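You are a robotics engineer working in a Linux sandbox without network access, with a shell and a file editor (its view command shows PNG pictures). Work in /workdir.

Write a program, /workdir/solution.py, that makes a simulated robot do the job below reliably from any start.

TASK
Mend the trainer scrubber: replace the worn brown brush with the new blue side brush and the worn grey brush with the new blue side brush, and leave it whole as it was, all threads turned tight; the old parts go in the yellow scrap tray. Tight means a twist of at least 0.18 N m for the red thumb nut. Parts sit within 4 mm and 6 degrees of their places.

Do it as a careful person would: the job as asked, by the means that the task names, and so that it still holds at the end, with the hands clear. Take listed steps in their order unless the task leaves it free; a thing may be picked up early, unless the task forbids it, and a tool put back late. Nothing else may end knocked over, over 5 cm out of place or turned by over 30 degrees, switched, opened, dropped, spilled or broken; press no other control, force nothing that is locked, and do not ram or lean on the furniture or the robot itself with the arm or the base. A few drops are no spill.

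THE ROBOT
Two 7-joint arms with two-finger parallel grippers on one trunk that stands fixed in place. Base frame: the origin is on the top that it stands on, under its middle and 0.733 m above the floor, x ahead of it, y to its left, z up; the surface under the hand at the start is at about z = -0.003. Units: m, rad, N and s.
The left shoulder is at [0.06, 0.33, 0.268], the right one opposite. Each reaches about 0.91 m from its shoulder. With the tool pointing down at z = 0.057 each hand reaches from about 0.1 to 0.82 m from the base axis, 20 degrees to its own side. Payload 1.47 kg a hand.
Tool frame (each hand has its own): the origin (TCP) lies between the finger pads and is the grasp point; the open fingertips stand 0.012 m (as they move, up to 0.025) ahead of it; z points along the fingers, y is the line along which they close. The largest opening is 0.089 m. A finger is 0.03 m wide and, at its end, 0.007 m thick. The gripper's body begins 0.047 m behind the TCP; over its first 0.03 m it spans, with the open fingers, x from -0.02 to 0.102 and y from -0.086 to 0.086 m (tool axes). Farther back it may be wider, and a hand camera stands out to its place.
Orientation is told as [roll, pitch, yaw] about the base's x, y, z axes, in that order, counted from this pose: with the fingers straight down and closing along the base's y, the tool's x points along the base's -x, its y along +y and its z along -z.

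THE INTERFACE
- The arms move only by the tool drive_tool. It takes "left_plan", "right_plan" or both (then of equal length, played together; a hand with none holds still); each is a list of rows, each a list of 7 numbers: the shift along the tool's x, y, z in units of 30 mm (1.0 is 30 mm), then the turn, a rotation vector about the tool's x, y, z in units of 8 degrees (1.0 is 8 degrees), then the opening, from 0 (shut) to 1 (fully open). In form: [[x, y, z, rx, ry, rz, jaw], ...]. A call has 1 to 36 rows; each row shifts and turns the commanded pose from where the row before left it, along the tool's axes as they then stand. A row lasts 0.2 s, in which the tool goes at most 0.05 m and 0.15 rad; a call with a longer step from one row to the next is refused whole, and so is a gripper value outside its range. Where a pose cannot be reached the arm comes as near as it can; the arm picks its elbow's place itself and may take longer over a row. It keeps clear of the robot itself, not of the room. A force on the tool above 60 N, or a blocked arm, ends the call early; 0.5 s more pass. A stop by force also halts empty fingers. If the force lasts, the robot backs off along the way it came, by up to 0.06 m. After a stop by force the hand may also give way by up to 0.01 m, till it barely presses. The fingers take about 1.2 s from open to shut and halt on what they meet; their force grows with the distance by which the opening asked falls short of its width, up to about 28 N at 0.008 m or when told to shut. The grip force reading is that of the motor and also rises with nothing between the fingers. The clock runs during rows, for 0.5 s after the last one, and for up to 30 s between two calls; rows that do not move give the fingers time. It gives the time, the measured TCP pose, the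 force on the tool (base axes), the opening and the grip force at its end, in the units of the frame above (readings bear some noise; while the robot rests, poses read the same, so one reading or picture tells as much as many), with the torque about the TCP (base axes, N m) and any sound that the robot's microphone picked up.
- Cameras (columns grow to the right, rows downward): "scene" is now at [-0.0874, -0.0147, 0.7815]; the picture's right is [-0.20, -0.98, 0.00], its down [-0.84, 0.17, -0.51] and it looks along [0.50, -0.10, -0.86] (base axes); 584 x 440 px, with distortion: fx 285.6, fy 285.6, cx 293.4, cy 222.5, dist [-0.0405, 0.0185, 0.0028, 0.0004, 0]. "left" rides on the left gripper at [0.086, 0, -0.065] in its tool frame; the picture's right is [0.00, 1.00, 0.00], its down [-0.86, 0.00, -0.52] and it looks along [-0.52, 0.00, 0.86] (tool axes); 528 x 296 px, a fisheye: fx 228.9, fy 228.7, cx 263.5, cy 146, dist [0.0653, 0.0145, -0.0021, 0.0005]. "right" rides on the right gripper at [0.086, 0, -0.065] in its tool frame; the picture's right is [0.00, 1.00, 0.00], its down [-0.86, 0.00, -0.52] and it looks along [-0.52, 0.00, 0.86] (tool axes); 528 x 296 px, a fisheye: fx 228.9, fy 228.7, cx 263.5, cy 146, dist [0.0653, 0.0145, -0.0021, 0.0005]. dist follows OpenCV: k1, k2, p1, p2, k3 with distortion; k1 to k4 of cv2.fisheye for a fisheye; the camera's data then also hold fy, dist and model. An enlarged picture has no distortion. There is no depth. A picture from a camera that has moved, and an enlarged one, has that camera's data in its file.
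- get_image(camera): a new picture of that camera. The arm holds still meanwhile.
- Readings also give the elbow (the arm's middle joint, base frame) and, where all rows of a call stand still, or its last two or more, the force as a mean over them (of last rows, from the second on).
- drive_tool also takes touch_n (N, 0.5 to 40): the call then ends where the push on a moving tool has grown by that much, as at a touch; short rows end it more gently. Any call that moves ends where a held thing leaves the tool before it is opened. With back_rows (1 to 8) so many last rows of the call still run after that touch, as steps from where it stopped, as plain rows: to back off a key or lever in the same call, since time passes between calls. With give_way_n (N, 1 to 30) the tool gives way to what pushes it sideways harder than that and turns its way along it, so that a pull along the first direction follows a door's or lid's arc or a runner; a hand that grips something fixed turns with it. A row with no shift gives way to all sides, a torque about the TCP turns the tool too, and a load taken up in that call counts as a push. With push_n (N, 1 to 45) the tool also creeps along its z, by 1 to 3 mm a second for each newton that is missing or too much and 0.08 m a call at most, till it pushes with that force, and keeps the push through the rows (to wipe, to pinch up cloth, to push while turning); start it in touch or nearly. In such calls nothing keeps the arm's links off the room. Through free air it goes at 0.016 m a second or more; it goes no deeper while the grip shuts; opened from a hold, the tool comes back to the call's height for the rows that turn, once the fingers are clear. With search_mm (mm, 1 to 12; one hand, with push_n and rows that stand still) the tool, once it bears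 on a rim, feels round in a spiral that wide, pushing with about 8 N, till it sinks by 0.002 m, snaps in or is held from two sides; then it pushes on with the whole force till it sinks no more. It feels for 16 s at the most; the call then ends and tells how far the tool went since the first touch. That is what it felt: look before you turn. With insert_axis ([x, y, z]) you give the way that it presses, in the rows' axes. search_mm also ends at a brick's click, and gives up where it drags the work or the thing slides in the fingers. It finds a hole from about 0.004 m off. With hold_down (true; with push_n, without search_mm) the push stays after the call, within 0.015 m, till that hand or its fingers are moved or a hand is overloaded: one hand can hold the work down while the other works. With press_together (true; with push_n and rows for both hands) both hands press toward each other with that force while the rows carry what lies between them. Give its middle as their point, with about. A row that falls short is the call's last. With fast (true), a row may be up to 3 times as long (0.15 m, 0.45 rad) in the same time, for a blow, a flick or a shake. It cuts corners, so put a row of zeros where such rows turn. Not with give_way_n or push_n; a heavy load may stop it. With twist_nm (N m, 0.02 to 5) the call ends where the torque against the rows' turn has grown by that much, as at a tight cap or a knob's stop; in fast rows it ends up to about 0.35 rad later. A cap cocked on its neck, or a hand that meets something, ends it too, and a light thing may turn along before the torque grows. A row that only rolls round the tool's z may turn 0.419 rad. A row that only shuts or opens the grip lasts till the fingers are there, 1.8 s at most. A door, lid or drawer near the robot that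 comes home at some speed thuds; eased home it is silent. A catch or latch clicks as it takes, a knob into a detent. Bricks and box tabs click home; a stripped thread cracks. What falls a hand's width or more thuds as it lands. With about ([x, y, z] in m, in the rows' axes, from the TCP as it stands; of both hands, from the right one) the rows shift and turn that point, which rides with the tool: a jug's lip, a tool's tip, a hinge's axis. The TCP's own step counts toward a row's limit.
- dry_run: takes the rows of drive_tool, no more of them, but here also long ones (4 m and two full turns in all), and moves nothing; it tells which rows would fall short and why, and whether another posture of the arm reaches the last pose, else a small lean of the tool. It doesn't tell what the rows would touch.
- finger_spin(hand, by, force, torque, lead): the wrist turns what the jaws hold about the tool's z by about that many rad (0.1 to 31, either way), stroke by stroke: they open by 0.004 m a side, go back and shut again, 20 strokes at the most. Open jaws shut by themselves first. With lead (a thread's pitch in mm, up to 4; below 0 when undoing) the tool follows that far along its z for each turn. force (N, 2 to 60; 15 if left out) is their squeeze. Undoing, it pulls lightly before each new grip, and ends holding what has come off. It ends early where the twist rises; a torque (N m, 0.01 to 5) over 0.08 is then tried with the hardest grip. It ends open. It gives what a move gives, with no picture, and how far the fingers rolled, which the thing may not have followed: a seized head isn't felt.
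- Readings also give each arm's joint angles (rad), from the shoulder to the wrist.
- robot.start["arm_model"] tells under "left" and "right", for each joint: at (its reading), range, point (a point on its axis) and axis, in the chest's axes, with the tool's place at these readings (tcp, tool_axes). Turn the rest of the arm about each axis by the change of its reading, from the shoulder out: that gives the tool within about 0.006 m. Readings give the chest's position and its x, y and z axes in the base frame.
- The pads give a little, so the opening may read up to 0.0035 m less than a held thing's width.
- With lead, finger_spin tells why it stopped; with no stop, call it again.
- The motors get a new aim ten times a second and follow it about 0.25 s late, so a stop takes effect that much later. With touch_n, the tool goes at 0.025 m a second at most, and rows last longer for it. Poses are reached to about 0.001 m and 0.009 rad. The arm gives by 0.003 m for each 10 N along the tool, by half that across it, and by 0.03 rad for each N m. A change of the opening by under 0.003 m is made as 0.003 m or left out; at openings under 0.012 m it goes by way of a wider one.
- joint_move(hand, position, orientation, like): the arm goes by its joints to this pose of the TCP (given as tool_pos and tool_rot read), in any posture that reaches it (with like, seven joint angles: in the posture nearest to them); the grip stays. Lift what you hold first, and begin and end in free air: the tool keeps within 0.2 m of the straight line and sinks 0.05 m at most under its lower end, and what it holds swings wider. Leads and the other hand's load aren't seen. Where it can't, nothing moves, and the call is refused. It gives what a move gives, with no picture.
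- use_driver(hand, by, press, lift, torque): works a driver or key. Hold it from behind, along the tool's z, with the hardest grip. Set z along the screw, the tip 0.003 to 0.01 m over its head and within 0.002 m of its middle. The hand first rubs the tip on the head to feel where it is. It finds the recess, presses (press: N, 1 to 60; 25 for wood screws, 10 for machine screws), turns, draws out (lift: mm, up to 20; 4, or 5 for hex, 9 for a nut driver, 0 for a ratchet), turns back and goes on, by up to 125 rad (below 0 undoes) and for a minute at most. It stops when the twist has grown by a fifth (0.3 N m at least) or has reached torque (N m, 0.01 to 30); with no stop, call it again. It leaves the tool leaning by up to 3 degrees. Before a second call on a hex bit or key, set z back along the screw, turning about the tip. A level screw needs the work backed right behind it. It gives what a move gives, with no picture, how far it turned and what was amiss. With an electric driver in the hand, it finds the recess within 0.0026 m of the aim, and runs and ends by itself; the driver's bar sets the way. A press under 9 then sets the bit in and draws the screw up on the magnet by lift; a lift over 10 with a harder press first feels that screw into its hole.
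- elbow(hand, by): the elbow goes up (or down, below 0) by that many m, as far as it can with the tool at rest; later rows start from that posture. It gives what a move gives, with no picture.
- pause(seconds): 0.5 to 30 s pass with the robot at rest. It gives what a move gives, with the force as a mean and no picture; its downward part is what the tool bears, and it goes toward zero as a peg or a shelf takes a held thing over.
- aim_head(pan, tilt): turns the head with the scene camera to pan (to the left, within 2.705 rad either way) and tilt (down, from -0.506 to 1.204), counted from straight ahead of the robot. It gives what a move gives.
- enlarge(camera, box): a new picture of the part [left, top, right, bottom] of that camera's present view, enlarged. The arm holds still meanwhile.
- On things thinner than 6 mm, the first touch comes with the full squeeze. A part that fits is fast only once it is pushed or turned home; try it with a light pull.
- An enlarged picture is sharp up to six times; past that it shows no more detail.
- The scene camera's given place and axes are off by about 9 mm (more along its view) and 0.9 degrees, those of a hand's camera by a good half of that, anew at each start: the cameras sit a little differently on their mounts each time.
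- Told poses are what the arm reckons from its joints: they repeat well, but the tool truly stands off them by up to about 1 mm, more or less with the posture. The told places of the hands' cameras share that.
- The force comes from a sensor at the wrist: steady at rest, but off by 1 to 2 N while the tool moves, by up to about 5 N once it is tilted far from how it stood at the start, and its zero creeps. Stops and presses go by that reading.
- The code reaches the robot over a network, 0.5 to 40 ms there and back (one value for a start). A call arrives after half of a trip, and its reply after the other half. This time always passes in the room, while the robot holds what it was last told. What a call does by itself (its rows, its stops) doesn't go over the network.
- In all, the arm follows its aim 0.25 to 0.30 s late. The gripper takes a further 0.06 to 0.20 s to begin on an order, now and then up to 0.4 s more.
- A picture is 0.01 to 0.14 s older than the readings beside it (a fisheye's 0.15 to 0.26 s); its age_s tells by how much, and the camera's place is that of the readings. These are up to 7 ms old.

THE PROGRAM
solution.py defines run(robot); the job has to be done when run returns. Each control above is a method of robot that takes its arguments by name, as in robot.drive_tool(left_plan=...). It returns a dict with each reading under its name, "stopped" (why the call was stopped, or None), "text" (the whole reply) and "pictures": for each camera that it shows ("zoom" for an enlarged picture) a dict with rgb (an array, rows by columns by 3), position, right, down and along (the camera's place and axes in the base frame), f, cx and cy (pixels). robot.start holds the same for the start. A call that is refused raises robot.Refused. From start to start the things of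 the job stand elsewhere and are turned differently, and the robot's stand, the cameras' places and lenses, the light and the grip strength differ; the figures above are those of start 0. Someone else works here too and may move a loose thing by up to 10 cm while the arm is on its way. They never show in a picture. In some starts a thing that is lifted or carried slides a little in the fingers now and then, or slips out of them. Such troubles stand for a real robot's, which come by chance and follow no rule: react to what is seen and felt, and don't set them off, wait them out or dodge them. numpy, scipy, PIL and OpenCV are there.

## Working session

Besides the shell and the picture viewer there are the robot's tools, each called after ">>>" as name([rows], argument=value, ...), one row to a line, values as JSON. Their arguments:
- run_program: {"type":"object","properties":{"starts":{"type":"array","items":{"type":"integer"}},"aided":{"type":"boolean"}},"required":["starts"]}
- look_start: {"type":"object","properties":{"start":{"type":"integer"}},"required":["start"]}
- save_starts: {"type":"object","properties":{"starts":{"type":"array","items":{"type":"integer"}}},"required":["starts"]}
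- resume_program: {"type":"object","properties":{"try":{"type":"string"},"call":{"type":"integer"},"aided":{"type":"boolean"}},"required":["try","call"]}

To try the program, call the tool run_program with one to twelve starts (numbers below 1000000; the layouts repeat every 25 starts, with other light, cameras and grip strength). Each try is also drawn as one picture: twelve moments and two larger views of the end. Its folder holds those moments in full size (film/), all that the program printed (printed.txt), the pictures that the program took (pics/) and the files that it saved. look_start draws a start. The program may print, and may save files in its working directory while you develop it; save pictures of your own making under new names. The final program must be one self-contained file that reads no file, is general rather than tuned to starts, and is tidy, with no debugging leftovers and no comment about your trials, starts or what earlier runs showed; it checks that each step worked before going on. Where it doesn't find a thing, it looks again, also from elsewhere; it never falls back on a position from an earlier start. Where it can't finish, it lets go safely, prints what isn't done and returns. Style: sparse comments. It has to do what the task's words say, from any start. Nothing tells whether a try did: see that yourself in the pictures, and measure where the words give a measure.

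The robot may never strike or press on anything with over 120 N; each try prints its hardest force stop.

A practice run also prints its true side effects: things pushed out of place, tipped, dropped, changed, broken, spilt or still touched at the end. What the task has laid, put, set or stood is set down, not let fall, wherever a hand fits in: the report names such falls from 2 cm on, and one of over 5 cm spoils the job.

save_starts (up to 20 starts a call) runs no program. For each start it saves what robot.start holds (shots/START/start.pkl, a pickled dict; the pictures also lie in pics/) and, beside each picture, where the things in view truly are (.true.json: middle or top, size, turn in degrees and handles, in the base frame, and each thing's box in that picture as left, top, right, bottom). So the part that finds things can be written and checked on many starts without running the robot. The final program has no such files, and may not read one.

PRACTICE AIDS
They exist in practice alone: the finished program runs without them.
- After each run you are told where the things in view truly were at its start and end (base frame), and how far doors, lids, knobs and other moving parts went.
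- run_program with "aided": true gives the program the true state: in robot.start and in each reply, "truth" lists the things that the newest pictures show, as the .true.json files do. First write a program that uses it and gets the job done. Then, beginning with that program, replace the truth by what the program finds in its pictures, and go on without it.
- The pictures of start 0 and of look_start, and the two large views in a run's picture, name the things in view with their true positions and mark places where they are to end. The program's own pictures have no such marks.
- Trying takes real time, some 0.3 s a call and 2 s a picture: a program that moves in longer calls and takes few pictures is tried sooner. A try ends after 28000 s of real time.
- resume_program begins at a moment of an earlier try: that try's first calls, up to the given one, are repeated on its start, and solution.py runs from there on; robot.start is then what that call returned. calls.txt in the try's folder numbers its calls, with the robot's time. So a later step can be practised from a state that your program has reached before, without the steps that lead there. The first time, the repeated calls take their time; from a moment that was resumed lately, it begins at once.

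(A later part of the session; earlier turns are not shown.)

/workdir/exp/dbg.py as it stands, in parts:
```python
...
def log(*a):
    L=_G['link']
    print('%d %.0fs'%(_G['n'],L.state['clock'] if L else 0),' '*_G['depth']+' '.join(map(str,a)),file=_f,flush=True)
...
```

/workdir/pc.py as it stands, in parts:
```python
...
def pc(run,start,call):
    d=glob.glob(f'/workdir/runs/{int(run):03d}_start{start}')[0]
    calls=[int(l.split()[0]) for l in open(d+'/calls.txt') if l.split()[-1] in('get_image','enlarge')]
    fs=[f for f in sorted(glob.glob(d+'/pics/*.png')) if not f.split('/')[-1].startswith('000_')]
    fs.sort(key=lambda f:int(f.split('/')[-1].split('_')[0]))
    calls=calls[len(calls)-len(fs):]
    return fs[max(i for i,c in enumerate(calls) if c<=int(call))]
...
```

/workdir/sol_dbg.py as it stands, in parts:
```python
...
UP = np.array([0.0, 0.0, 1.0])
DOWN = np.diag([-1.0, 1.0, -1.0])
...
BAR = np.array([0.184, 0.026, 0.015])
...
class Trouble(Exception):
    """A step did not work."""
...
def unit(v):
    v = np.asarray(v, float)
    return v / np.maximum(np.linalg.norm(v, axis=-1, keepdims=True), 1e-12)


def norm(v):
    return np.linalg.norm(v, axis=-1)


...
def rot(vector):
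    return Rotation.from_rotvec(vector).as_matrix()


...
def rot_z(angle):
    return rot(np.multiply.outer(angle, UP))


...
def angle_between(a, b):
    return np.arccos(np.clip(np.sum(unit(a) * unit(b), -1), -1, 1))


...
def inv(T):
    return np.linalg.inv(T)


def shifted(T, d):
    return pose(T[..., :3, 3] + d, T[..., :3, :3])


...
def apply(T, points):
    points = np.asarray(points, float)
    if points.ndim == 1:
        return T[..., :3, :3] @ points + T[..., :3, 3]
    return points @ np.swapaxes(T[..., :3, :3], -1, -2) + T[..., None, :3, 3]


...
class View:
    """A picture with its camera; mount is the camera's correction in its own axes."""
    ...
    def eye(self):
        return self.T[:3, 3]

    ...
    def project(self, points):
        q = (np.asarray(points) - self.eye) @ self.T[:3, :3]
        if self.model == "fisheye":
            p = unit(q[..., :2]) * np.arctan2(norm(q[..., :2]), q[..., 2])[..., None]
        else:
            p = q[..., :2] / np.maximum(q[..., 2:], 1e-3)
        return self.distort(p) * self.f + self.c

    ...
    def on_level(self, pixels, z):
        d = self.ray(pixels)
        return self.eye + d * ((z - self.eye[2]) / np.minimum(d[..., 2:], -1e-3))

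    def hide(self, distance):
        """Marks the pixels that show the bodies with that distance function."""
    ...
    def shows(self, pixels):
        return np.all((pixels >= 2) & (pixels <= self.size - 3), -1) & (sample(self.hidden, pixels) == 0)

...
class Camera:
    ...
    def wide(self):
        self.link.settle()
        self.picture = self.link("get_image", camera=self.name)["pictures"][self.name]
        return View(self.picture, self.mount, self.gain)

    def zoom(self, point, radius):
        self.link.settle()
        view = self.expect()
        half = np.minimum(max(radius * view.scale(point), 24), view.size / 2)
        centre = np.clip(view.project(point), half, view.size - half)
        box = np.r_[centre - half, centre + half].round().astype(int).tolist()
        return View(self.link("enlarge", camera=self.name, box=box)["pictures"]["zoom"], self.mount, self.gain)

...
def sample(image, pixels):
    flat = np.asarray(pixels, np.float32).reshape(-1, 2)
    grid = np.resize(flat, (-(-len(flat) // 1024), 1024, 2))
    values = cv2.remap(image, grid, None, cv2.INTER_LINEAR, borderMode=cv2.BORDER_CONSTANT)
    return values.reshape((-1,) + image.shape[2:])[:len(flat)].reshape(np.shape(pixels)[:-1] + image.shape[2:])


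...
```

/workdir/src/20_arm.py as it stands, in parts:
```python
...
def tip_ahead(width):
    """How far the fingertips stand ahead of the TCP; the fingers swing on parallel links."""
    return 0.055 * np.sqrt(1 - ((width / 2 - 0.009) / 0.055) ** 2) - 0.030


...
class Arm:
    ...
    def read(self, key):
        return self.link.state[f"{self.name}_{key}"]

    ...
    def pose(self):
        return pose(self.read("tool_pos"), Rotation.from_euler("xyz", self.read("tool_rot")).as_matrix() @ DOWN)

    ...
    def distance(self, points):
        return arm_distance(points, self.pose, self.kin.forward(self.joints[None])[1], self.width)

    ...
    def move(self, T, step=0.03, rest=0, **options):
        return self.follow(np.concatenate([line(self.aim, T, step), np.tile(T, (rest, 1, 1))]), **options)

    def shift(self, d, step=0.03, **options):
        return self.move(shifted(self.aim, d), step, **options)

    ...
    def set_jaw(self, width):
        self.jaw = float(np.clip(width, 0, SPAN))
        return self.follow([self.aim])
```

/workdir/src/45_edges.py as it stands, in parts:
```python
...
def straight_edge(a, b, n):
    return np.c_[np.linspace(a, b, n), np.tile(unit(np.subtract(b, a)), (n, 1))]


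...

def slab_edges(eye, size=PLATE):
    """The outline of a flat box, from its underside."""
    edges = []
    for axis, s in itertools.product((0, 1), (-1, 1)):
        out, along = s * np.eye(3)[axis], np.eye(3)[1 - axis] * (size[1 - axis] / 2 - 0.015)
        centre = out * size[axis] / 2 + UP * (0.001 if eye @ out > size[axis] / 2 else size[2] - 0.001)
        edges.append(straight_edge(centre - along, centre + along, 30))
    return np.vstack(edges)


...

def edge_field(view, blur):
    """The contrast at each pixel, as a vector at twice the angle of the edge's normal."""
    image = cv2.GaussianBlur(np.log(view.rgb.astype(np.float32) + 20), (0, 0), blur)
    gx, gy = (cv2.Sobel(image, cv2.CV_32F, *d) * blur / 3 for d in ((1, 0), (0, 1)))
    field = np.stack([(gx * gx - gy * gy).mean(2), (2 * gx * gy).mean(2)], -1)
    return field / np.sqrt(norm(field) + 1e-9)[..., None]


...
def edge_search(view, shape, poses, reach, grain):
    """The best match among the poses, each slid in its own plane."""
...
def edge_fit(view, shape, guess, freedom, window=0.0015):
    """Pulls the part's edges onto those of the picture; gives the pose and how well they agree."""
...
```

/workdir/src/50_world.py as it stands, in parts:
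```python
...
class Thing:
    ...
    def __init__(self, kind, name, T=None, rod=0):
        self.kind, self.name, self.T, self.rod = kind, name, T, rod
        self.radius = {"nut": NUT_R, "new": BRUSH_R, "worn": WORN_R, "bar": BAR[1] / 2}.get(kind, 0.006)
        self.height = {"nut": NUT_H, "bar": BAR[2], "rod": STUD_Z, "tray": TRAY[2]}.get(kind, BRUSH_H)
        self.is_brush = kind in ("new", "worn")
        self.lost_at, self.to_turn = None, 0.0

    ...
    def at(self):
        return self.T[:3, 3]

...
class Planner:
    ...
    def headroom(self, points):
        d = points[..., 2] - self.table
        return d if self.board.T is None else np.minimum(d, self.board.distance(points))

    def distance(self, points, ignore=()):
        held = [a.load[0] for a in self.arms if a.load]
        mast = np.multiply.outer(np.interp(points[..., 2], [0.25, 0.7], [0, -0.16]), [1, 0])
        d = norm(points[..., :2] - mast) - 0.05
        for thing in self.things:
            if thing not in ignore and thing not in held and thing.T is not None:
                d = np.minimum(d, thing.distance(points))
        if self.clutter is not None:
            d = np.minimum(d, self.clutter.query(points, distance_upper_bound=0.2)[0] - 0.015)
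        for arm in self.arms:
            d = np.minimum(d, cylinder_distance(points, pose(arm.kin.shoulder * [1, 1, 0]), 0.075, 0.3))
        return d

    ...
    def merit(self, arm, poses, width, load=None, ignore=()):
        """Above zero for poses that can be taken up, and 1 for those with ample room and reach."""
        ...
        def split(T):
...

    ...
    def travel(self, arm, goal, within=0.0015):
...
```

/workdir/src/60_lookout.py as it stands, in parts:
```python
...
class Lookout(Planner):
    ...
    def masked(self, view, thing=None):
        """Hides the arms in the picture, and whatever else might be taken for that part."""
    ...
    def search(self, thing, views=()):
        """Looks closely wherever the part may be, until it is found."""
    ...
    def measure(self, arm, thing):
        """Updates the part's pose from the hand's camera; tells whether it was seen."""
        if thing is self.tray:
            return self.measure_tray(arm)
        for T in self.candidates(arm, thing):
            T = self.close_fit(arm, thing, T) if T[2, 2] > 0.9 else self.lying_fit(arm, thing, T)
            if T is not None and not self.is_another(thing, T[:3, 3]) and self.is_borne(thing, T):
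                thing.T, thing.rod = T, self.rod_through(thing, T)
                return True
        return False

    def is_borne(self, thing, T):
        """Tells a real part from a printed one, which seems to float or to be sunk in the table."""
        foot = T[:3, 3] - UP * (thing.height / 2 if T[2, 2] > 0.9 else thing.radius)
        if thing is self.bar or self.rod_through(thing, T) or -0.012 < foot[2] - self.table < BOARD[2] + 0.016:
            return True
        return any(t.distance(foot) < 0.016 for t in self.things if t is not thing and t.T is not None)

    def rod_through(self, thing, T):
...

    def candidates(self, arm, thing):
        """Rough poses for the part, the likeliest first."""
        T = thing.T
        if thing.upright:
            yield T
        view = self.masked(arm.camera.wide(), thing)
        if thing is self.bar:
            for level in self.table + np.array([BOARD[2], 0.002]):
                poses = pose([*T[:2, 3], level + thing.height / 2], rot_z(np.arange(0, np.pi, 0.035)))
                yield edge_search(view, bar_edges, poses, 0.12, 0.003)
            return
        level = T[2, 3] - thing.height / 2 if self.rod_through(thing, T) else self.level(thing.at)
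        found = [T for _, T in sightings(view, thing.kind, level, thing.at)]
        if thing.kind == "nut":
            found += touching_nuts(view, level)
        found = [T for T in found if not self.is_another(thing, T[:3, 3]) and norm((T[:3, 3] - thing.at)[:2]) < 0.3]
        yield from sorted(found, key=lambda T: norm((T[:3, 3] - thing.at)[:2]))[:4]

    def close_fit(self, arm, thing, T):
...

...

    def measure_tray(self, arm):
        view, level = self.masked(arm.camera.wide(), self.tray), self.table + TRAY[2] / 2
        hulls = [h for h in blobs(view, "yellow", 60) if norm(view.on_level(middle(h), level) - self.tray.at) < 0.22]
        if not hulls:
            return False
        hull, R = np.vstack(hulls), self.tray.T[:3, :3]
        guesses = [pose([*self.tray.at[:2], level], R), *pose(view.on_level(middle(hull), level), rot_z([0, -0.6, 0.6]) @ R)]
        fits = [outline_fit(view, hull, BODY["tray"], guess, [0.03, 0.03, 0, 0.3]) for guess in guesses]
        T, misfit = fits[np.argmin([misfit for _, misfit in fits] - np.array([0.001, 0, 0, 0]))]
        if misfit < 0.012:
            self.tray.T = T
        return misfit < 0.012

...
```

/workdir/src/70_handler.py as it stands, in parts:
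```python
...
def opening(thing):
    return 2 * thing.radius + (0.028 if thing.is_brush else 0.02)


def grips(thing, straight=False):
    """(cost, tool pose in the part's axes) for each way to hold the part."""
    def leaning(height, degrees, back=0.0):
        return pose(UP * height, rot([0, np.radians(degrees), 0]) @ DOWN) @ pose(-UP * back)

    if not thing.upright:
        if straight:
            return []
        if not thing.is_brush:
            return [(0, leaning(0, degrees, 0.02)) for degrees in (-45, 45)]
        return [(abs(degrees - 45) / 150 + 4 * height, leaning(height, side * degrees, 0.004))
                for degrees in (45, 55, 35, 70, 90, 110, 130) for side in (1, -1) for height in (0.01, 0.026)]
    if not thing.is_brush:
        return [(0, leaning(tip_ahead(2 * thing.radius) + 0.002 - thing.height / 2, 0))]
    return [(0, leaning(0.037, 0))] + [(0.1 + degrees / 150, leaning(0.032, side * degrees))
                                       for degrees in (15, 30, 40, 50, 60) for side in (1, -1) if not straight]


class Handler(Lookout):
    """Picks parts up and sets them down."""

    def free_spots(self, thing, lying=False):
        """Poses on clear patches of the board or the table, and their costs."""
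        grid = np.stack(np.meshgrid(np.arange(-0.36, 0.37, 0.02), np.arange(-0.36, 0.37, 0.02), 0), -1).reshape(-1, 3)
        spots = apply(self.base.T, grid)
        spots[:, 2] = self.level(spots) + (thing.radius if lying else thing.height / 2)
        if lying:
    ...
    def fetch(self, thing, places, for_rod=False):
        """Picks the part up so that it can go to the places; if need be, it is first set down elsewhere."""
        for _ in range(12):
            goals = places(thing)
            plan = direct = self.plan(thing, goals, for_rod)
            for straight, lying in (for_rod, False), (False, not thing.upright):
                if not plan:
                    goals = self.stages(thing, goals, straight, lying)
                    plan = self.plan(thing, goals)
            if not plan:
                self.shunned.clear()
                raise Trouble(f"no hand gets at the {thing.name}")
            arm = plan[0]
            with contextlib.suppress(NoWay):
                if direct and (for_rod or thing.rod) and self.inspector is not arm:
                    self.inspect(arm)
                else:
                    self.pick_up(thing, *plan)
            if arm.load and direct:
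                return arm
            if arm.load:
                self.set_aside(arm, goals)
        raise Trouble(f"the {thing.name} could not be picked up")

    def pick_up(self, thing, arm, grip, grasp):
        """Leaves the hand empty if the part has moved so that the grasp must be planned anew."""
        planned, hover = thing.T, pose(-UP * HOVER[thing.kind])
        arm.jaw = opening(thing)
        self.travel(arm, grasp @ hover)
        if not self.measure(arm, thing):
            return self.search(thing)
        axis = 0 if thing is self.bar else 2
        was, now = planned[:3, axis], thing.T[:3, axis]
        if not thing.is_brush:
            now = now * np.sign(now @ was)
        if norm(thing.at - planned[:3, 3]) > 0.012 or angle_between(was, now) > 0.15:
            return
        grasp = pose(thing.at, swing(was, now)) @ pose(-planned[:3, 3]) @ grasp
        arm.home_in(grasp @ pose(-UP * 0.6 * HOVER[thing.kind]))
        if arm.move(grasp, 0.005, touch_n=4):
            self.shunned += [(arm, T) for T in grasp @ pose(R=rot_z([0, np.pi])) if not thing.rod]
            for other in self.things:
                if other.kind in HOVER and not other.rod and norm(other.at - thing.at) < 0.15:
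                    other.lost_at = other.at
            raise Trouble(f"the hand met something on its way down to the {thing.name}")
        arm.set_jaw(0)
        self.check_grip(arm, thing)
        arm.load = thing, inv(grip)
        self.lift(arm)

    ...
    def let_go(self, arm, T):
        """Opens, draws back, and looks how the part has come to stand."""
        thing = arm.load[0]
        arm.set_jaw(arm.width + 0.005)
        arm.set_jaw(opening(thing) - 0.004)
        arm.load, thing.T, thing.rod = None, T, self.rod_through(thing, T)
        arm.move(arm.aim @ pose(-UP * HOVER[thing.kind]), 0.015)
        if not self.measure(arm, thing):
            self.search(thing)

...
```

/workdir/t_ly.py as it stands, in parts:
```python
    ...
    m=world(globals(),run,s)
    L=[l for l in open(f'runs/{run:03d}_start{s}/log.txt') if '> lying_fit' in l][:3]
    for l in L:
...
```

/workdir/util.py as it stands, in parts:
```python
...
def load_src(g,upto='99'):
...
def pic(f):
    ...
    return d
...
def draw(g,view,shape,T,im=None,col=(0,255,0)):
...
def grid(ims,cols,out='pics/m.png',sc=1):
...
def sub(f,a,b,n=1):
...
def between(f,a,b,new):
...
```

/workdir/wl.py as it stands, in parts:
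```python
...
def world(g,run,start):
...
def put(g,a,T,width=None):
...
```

```bash
cd /workdir; python - <<'E'
from util import *
import re
f='src/45_edges.py'; s=open(f).read()
s=s.replace('def edge_field(view, blur):','def edge_field(rgb, blur):').replace('np.log(view.rgb.astype(np.float32) + 20)','np.log(rgb.astype(np.float32) + 20)').replace('edge_field(view,','edge_field(view.rgb,')
s=s.replace('''def slab_edges(eye''','''def bar_side_edges(eye):
    x, y, z = BAR / 2 - 0.0003
    return np.vstack([[*straight_edge([0.01 - x, y, s * z], [x - 0.01, y, s * z], 16),
                       *straight_edge([s * x, y, -0.005], [s * x, y, 0.005], 12)] for s in (-1, 1)])


def slab_edges(eye''')
s=s.rstrip('\n')+'''


BAR_STANCES = (bar_edges, np.eye(3)), (bar_side_edges, rot([np.pi / 2, 0, 0]))


def bar_sightings(view, near, heights):
    """Level poses for the likeliest oblongs of the bar's size with their tops at those heights."""
    steps, found = np.arange(-160, 161) * 0.002, []
    for height in heights:
        plane = np.stack(np.broadcast_arrays(near[0] + steps, near[1] + steps[:, None], height), -1)
        pixels = view.project(plane)
        field = edge_field(sample(view.rgb, pixels), 0.9)
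        field *= (cv2.erode(np.uint8(view.shows(pixels)), np.ones((5, 5))) / (norm(field) + 0.07))[..., None]
        for (shape, R), turn in itertools.product(BAR_STANCES, rot_z(np.arange(0, np.pi, 0.03))):
            points, (x, y, _) = shape(UP)[:, :3] @ (turn @ R).T, turn @ R @ shape(UP)[:, 3:].T
            template = np.zeros((101, 101, 2), np.float32)
            np.add.at(template, tuple(np.int32(points[:, 1::-1].T / 0.002 + 50.5)), np.c_[y * y - x * x, -2 * x * y])
            _, score, _, (column, row) = cv2.minMaxLoc(cv2.matchTemplate(field, template / len(x), cv2.TM_CCORR))
            found.append((score, pose(plane[row + 50, column + 50] - UP * BAR[2] / 2, turn)))
    chosen = []
    for score, T in sorted(found, key=lambda sighting: -sighting[0]):
        if score > 0.3 and all(angle_between(T[:3, 3] - view.eye, C[:3, 3] - view.eye) > 0.12 for C in chosen):
            chosen.append(T)
    return chosen[:3]


def fallen_bar_fit(view, T):
    """Finds the bar near that pose, whether it lies flat, on its side or with one end up."""
    top, fits = apply(T, UP * BAR[2] / 2), []
    sight = unit(top - view.eye)
    ways = rot(np.outer([0, -0.07, 0.07, -0.15, 0.15, -0.27, 0.27, -0.42, 0.42], unit(np.cross(sight, T[:3, 0]))))
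    x = (rot_z([0, -0.02, 0.02])[:, None] @ ways @ T[:3, 0]).reshape(-1, 3)
    y = unit(np.cross(UP, x))
    tops = top + np.outer(np.linspace(-0.024, 0.024, 7), sight)
    for (shape, R), height in zip(BAR_STANCES, BAR[:0:-1]):
        poses = pose(tops[:, None], np.stack([x, y, np.cross(x, y)], -1)).reshape(-1, 4, 4) @ pose(-UP * height / 2)
        edges = (shape(UP).reshape(-1, 3) @ R.T).reshape(-1, 6)
        best = edge_search(view, lambda eye: edges, poses, [0.02, 0.008], 0.0012) @ pose(R=R)
        fits.append(edge_fit(view, shape, best, [0.01, 0.01, 0.01, 0, 0.04, 0.04]))
    return fits[fits[1][1] > fits[0][1] + 0.1 or fits[0][1] < 0.48]


'''
open(f,'w').write(s.replace('return fits[fits[1][1] > fits[0][1] + 0.1 or fits[0][1] < 0.48]','return fits[0] if fits[0][1] > max(fits[1][1] - 0.1, 0.48) else fits[1]'))
between('60','''        if thing is self.bar:
            for level in''','''        level = T[2, 3] - thing.height''','')
sub('60','''            return self.measure_tray(arm)
''','''            return self.measure_tray(arm)
        if thing is self.bar:
            return self.measure_bar(arm)
''')
sub('60','if thing is self.bar or self.rod_through','if self.rod_through')
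sub('60','''    def measure_tray(self''','''    def measure_bar(self, arm):
        T = self.close_fit(arm, self.bar, self.bar.T) if self.bar.upright and self.bar.lost_at is None else None
        if T is None:
            heights = self.table + np.array([0.016, 0.028, 0.045, 0.07, 0.095, 0.12, 0.145])
            guesses = bar_sightings(self.masked(arm.camera.wide()), self.bar.at, heights)
            fits = [fallen_bar_fit(arm.camera.zoom(guess[:3, 3], 0.12), guess) for guess in guesses]
            T = max([(None, 0.5)] + fits, key=lambda fit: fit[1])[0]
        if T is not None:
            self.bar.T, self.bar.rod = T, self.rod_through(self.bar, T)
        return T is not None

    def measure_tray(self''')
sub('70','''    return 2 * thing.radius + (0.028 if thing.is_brush else 0.02)''','''    return 2 * thing.radius + (0.009 if thing.cramped else 0.028 if thing.is_brush else 0.02)''')
between('70','''    if not thing.upright:
        if straight''','''class Handler''','''    leans = [0] if straight else [0, *np.ravel(np.outer([15, 30, 40, 50, 60], [1, -1]))]
    if not thing.is_brush:
        # The lower corners of the fingertips stay just above the part's underside.
        heights = 0.002 + 0.015 * np.abs(np.sin(np.radians(leans))) + 0.012 * np.cos(np.radians(leans)) - thing.height / 2
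        return [(0.3 * (degrees != 0) + abs(degrees) / 100, leaning(height, degrees, tip_ahead(2 * thing.radius) - 0.012))
                for degrees, height in zip(leans, heights)]
    if thing.upright:
        return [(0, leaning(0.037, 0))] + [(0.1 + abs(degrees) / 150, leaning(0.032, degrees)) for degrees in leans[1:]]
    return [(abs(degrees - 45) / 150 + 4 * abs(height), leaning(height, side * degrees, 0.004 + 0.01 * thing.cramped))
            for degrees in (45, 55, 35, 70, 90, 110, 130) for side in (1, -1)
            for height in (0.01, 0.026, -0.026)[:2 + thing.cramped] if not straight]


''')
sub('50','self.lost_at, self.to_turn = None, 0.0','self.lost_at, self.cramped, self.to_turn = None, False, 0.0')
sub('50','''            d = np.minimum(d, self.clutter.query(points, distance_upper_bound=0.2)[0] - 0.015)
''','''            clear = self.clutter.query(points, distance_upper_bound=0.2)[0] - 0.015
            for thing in self.things:
                if thing.cramped:
                    clear += 0.02 * (norm(points - thing.at) < 0.12)
            d = np.minimum(d, clear)
''')
sub('70','''        for _ in range(12):
            goals = places(thing)
''','''        for _ in range(12):
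            if not thing.is_brush and thing.T[2, 2] < 0.6:
                self.tip_over(thing)
                continue
            goals = places(thing)
''')
sub('70','''            if not plan:
                self.shunned.clear()
''','''            if not plan and not thing.cramped:
                thing.cramped = True
                continue
            if not plan:
                self.shunned.clear()
''')
sub('70','''        arm.set_jaw(arm.width + 0.005)
''','''        thing.cramped = False
        arm.set_jaw(arm.width + 0.005)
''')
sub('70','''        if arm.move(grasp, 0.005, touch_n=4):
''','''        if arm.move(grasp, 0.005, touch_n=4) and norm((arm.pose - grasp)[:3, 3]) > 0.004:
''')
sub('70','''    def pick_up(self''','''    def tip_over(self, thing):
        """Nudges a flat part that stands on its edge over onto a face."""
        options = []
        for arm, way, spin in itertools.product(self.arms, (1, -1), (1, -1)):
            push = way * unit(thing.T[:3, 2] * [1, 1, 0])
            at_top = pose(thing.at + UP * (thing.radius - 0.006 + tip_ahead(0)),
                          rot_z(np.arctan2(push[1], push[0]) + spin * np.pi / 2) @ DOWN)
            poses = shifted(at_top, np.outer([-0.026, -0.026, 0.008], push) + np.outer([0.08, 0, 0], UP))
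            room = min(self.distance(thing.at[None] + push * 0.02, [thing])[0], self.headroom(thing.at + push * 0.025), 0.02)
            options.append((self.merit(arm, poses, 0, ignore=[thing]).min() * (0.1 + max(room, 0) / 0.02), arm, poses))
        worth, arm, poses = max(options, key=lambda option: option[0])
        if worth <= 0:
            raise Trouble(f"no hand gets at the {thing.name}")
        arm.jaw = 0
        self.travel(arm, poses[0])
        if not arm.move(poses[1], 0.005, touch_n=4):
            arm.move(poses[2], 0.005, touch_n=6)
        arm.shift(UP * 0.08, 0.02)
        thing.lost_at = thing.at
        self.search(thing)

    def pick_up(self''')
E
cat > t_b.py <<'E'
from wl import *
load_src(globals())
import cv2
ims=[]
def after(run,s,call):
    # first wide pictures after the drop
    d=f'runs/{run:03d}_start{s}/'
    t=float(open(d+'calls.txt').read().split('\n')[call-1].split()[1])
    return [f for f in sorted(glob.glob(d+'pics/*t.png')) if int(os.path.basename(f)[:3])>call*1.15]
for run,s,call,n in (25,16,235,6),(25,11,233,6),(25,15,235,1),(25,13,251,1):
    m=world(globals(),run,s)
    for f in after(run,s,call)[:n]:
        a=m.arms['right' in f]; v=View(pic(f),a.camera.mount,a.camera.gain); t0=time.time()
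        put(globals(),a,v.told@inv(a.camera.on_tool),0.088); v.hide(a.distance)
        G=bar_sightings(v,v.on_level(v.c,0),m.table + np.array([0.016, 0.028, 0.045, 0.07, 0.095, 0.12, 0.145]))
        t1=time.time()-t0
        F=[fallen_bar_fit(v,g) for g in G]
        print(s,f[-13:-4],'%.0f %.0fs'%(t1,time.time()-t0),[(T[:3,3].round(3).tolist(),round(float(T[2,2]),2),round(float(sc),2)) for T,sc in F])
        im=v.rgb[...,::-1].copy()
        for T,sc in F: draw(globals(),v,bar_edges if T[2,2]>0.6 else bar_side_edges,T,im,(0,255,0) if sc>0.5 else (0,0,255))
        ims.append(im)
grid([ims[i] for i in (0,1,6,7)],2,sc=0.9)
E
python t_b.py
```

```text
16 283_right 9 16s [([0.491, -0.18, 0.022], -0.0, 0.58), ([0.366, 0.064, 0.03], 0.0, 0.33), ([0.156, -0.273, 0.004], -0.0, 0.49)]
16 290_right 9 17s [([0.493, -0.179, -0.001], 0.0, 0.63), ([0.49, -0.018, 0.125], -0.0, 0.39), ([0.366, 0.032, 0.027], 0.0, 0.37)]
16 297_right 9 16s [([0.073, -0.201, 0.042], 0.0, 0.57), ([0.378, -0.102, 0.097], 0.0, 0.5), ([0.008, 0.023, 0.103], -0.0, 0.5)]
16 304_right 9 16s [([0.648, 0.127, 0.146], 0.0, 0.57), ([0.517, 0.03, 0.031], -0.0, 0.44), ([0.555, 0.138, 0.12], -0.0, 0.45)]
16 311_right 9 16s [([0.487, -0.189, 0.002], -0.0, 0.64), ([0.429, -0.005, 0.127], 0.0, 0.41), ([0.434, 0.001, 0.092], 0.0, 0.42)]
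16 318_right 9 15s [([0.477, -0.066, 0.03], -0.0, 0.53), ([0.275, -0.103, 0.064], 0.0, 0.49), ([0.451, 0.04, 0.13], -0.0, 0.44)]
11 280_right 9 16s [([0.245, -0.228, 0.069], -0.0, 0.51), ([0.198, -0.29, 0.103], 0.0, 0.41), ([0.383, 0.024, 0.038], 0.0, 0.45)]
11 287_right 9 16s [([0.454, -0.052, 0.119], -0.0, 0.45), ([0.305, -0.149, 0.077], 0.0, 0.38), ([0.339, -0.092, 0.043], 0.0, 0.43)]
11 294_right 10 17s [([0.077, -0.207, 0.045], 0.0, 0.57), ([0.013, 0.022, 0.102], 0.0, 0.48), ([0.405, -0.089, 0.066], -0.0, 0.44)]
11 301_right 10 17s [([0.695, 0.06, 0.126], 0.0, 0.54), ([0.824, -0.083, 0.007], 0.0, 0.45), ([0.601, 0.092, 0.079], 0.0, 0.44)]
11 308_right 9 17s [([0.416, -0.026, 0.116], -0.0, 0.41), ([0.438, -0.119, 0.038], 0.0, 0.4), ([0.545, -0.027, 0.052], 0.0, 0.48)]
11 315_right 10 18s [([0.348, -0.102, 0.088], 0.0, 0.49), ([0.46, -0.086, 0.048], -0.0, 0.51), ([0.47, -0.129, 0.001], 0.0, 0.43)]
15 281_right 10 18s [([0.457, -0.119, -0.001], 0.99, 0.67), ([0.354, 0.026, 0.101], 0.0, 0.46), ([0.257, -0.18, 0.087], -0.0, 0.44)]
13 298_right 10 18s [([0.519, -0.166, 0.008], 1.0, 0.62), ([0.397, 0.025, 0.101], -0.0, 0.48), ([0.308, 0.038, 0.032], 0.0, 0.44)]
```

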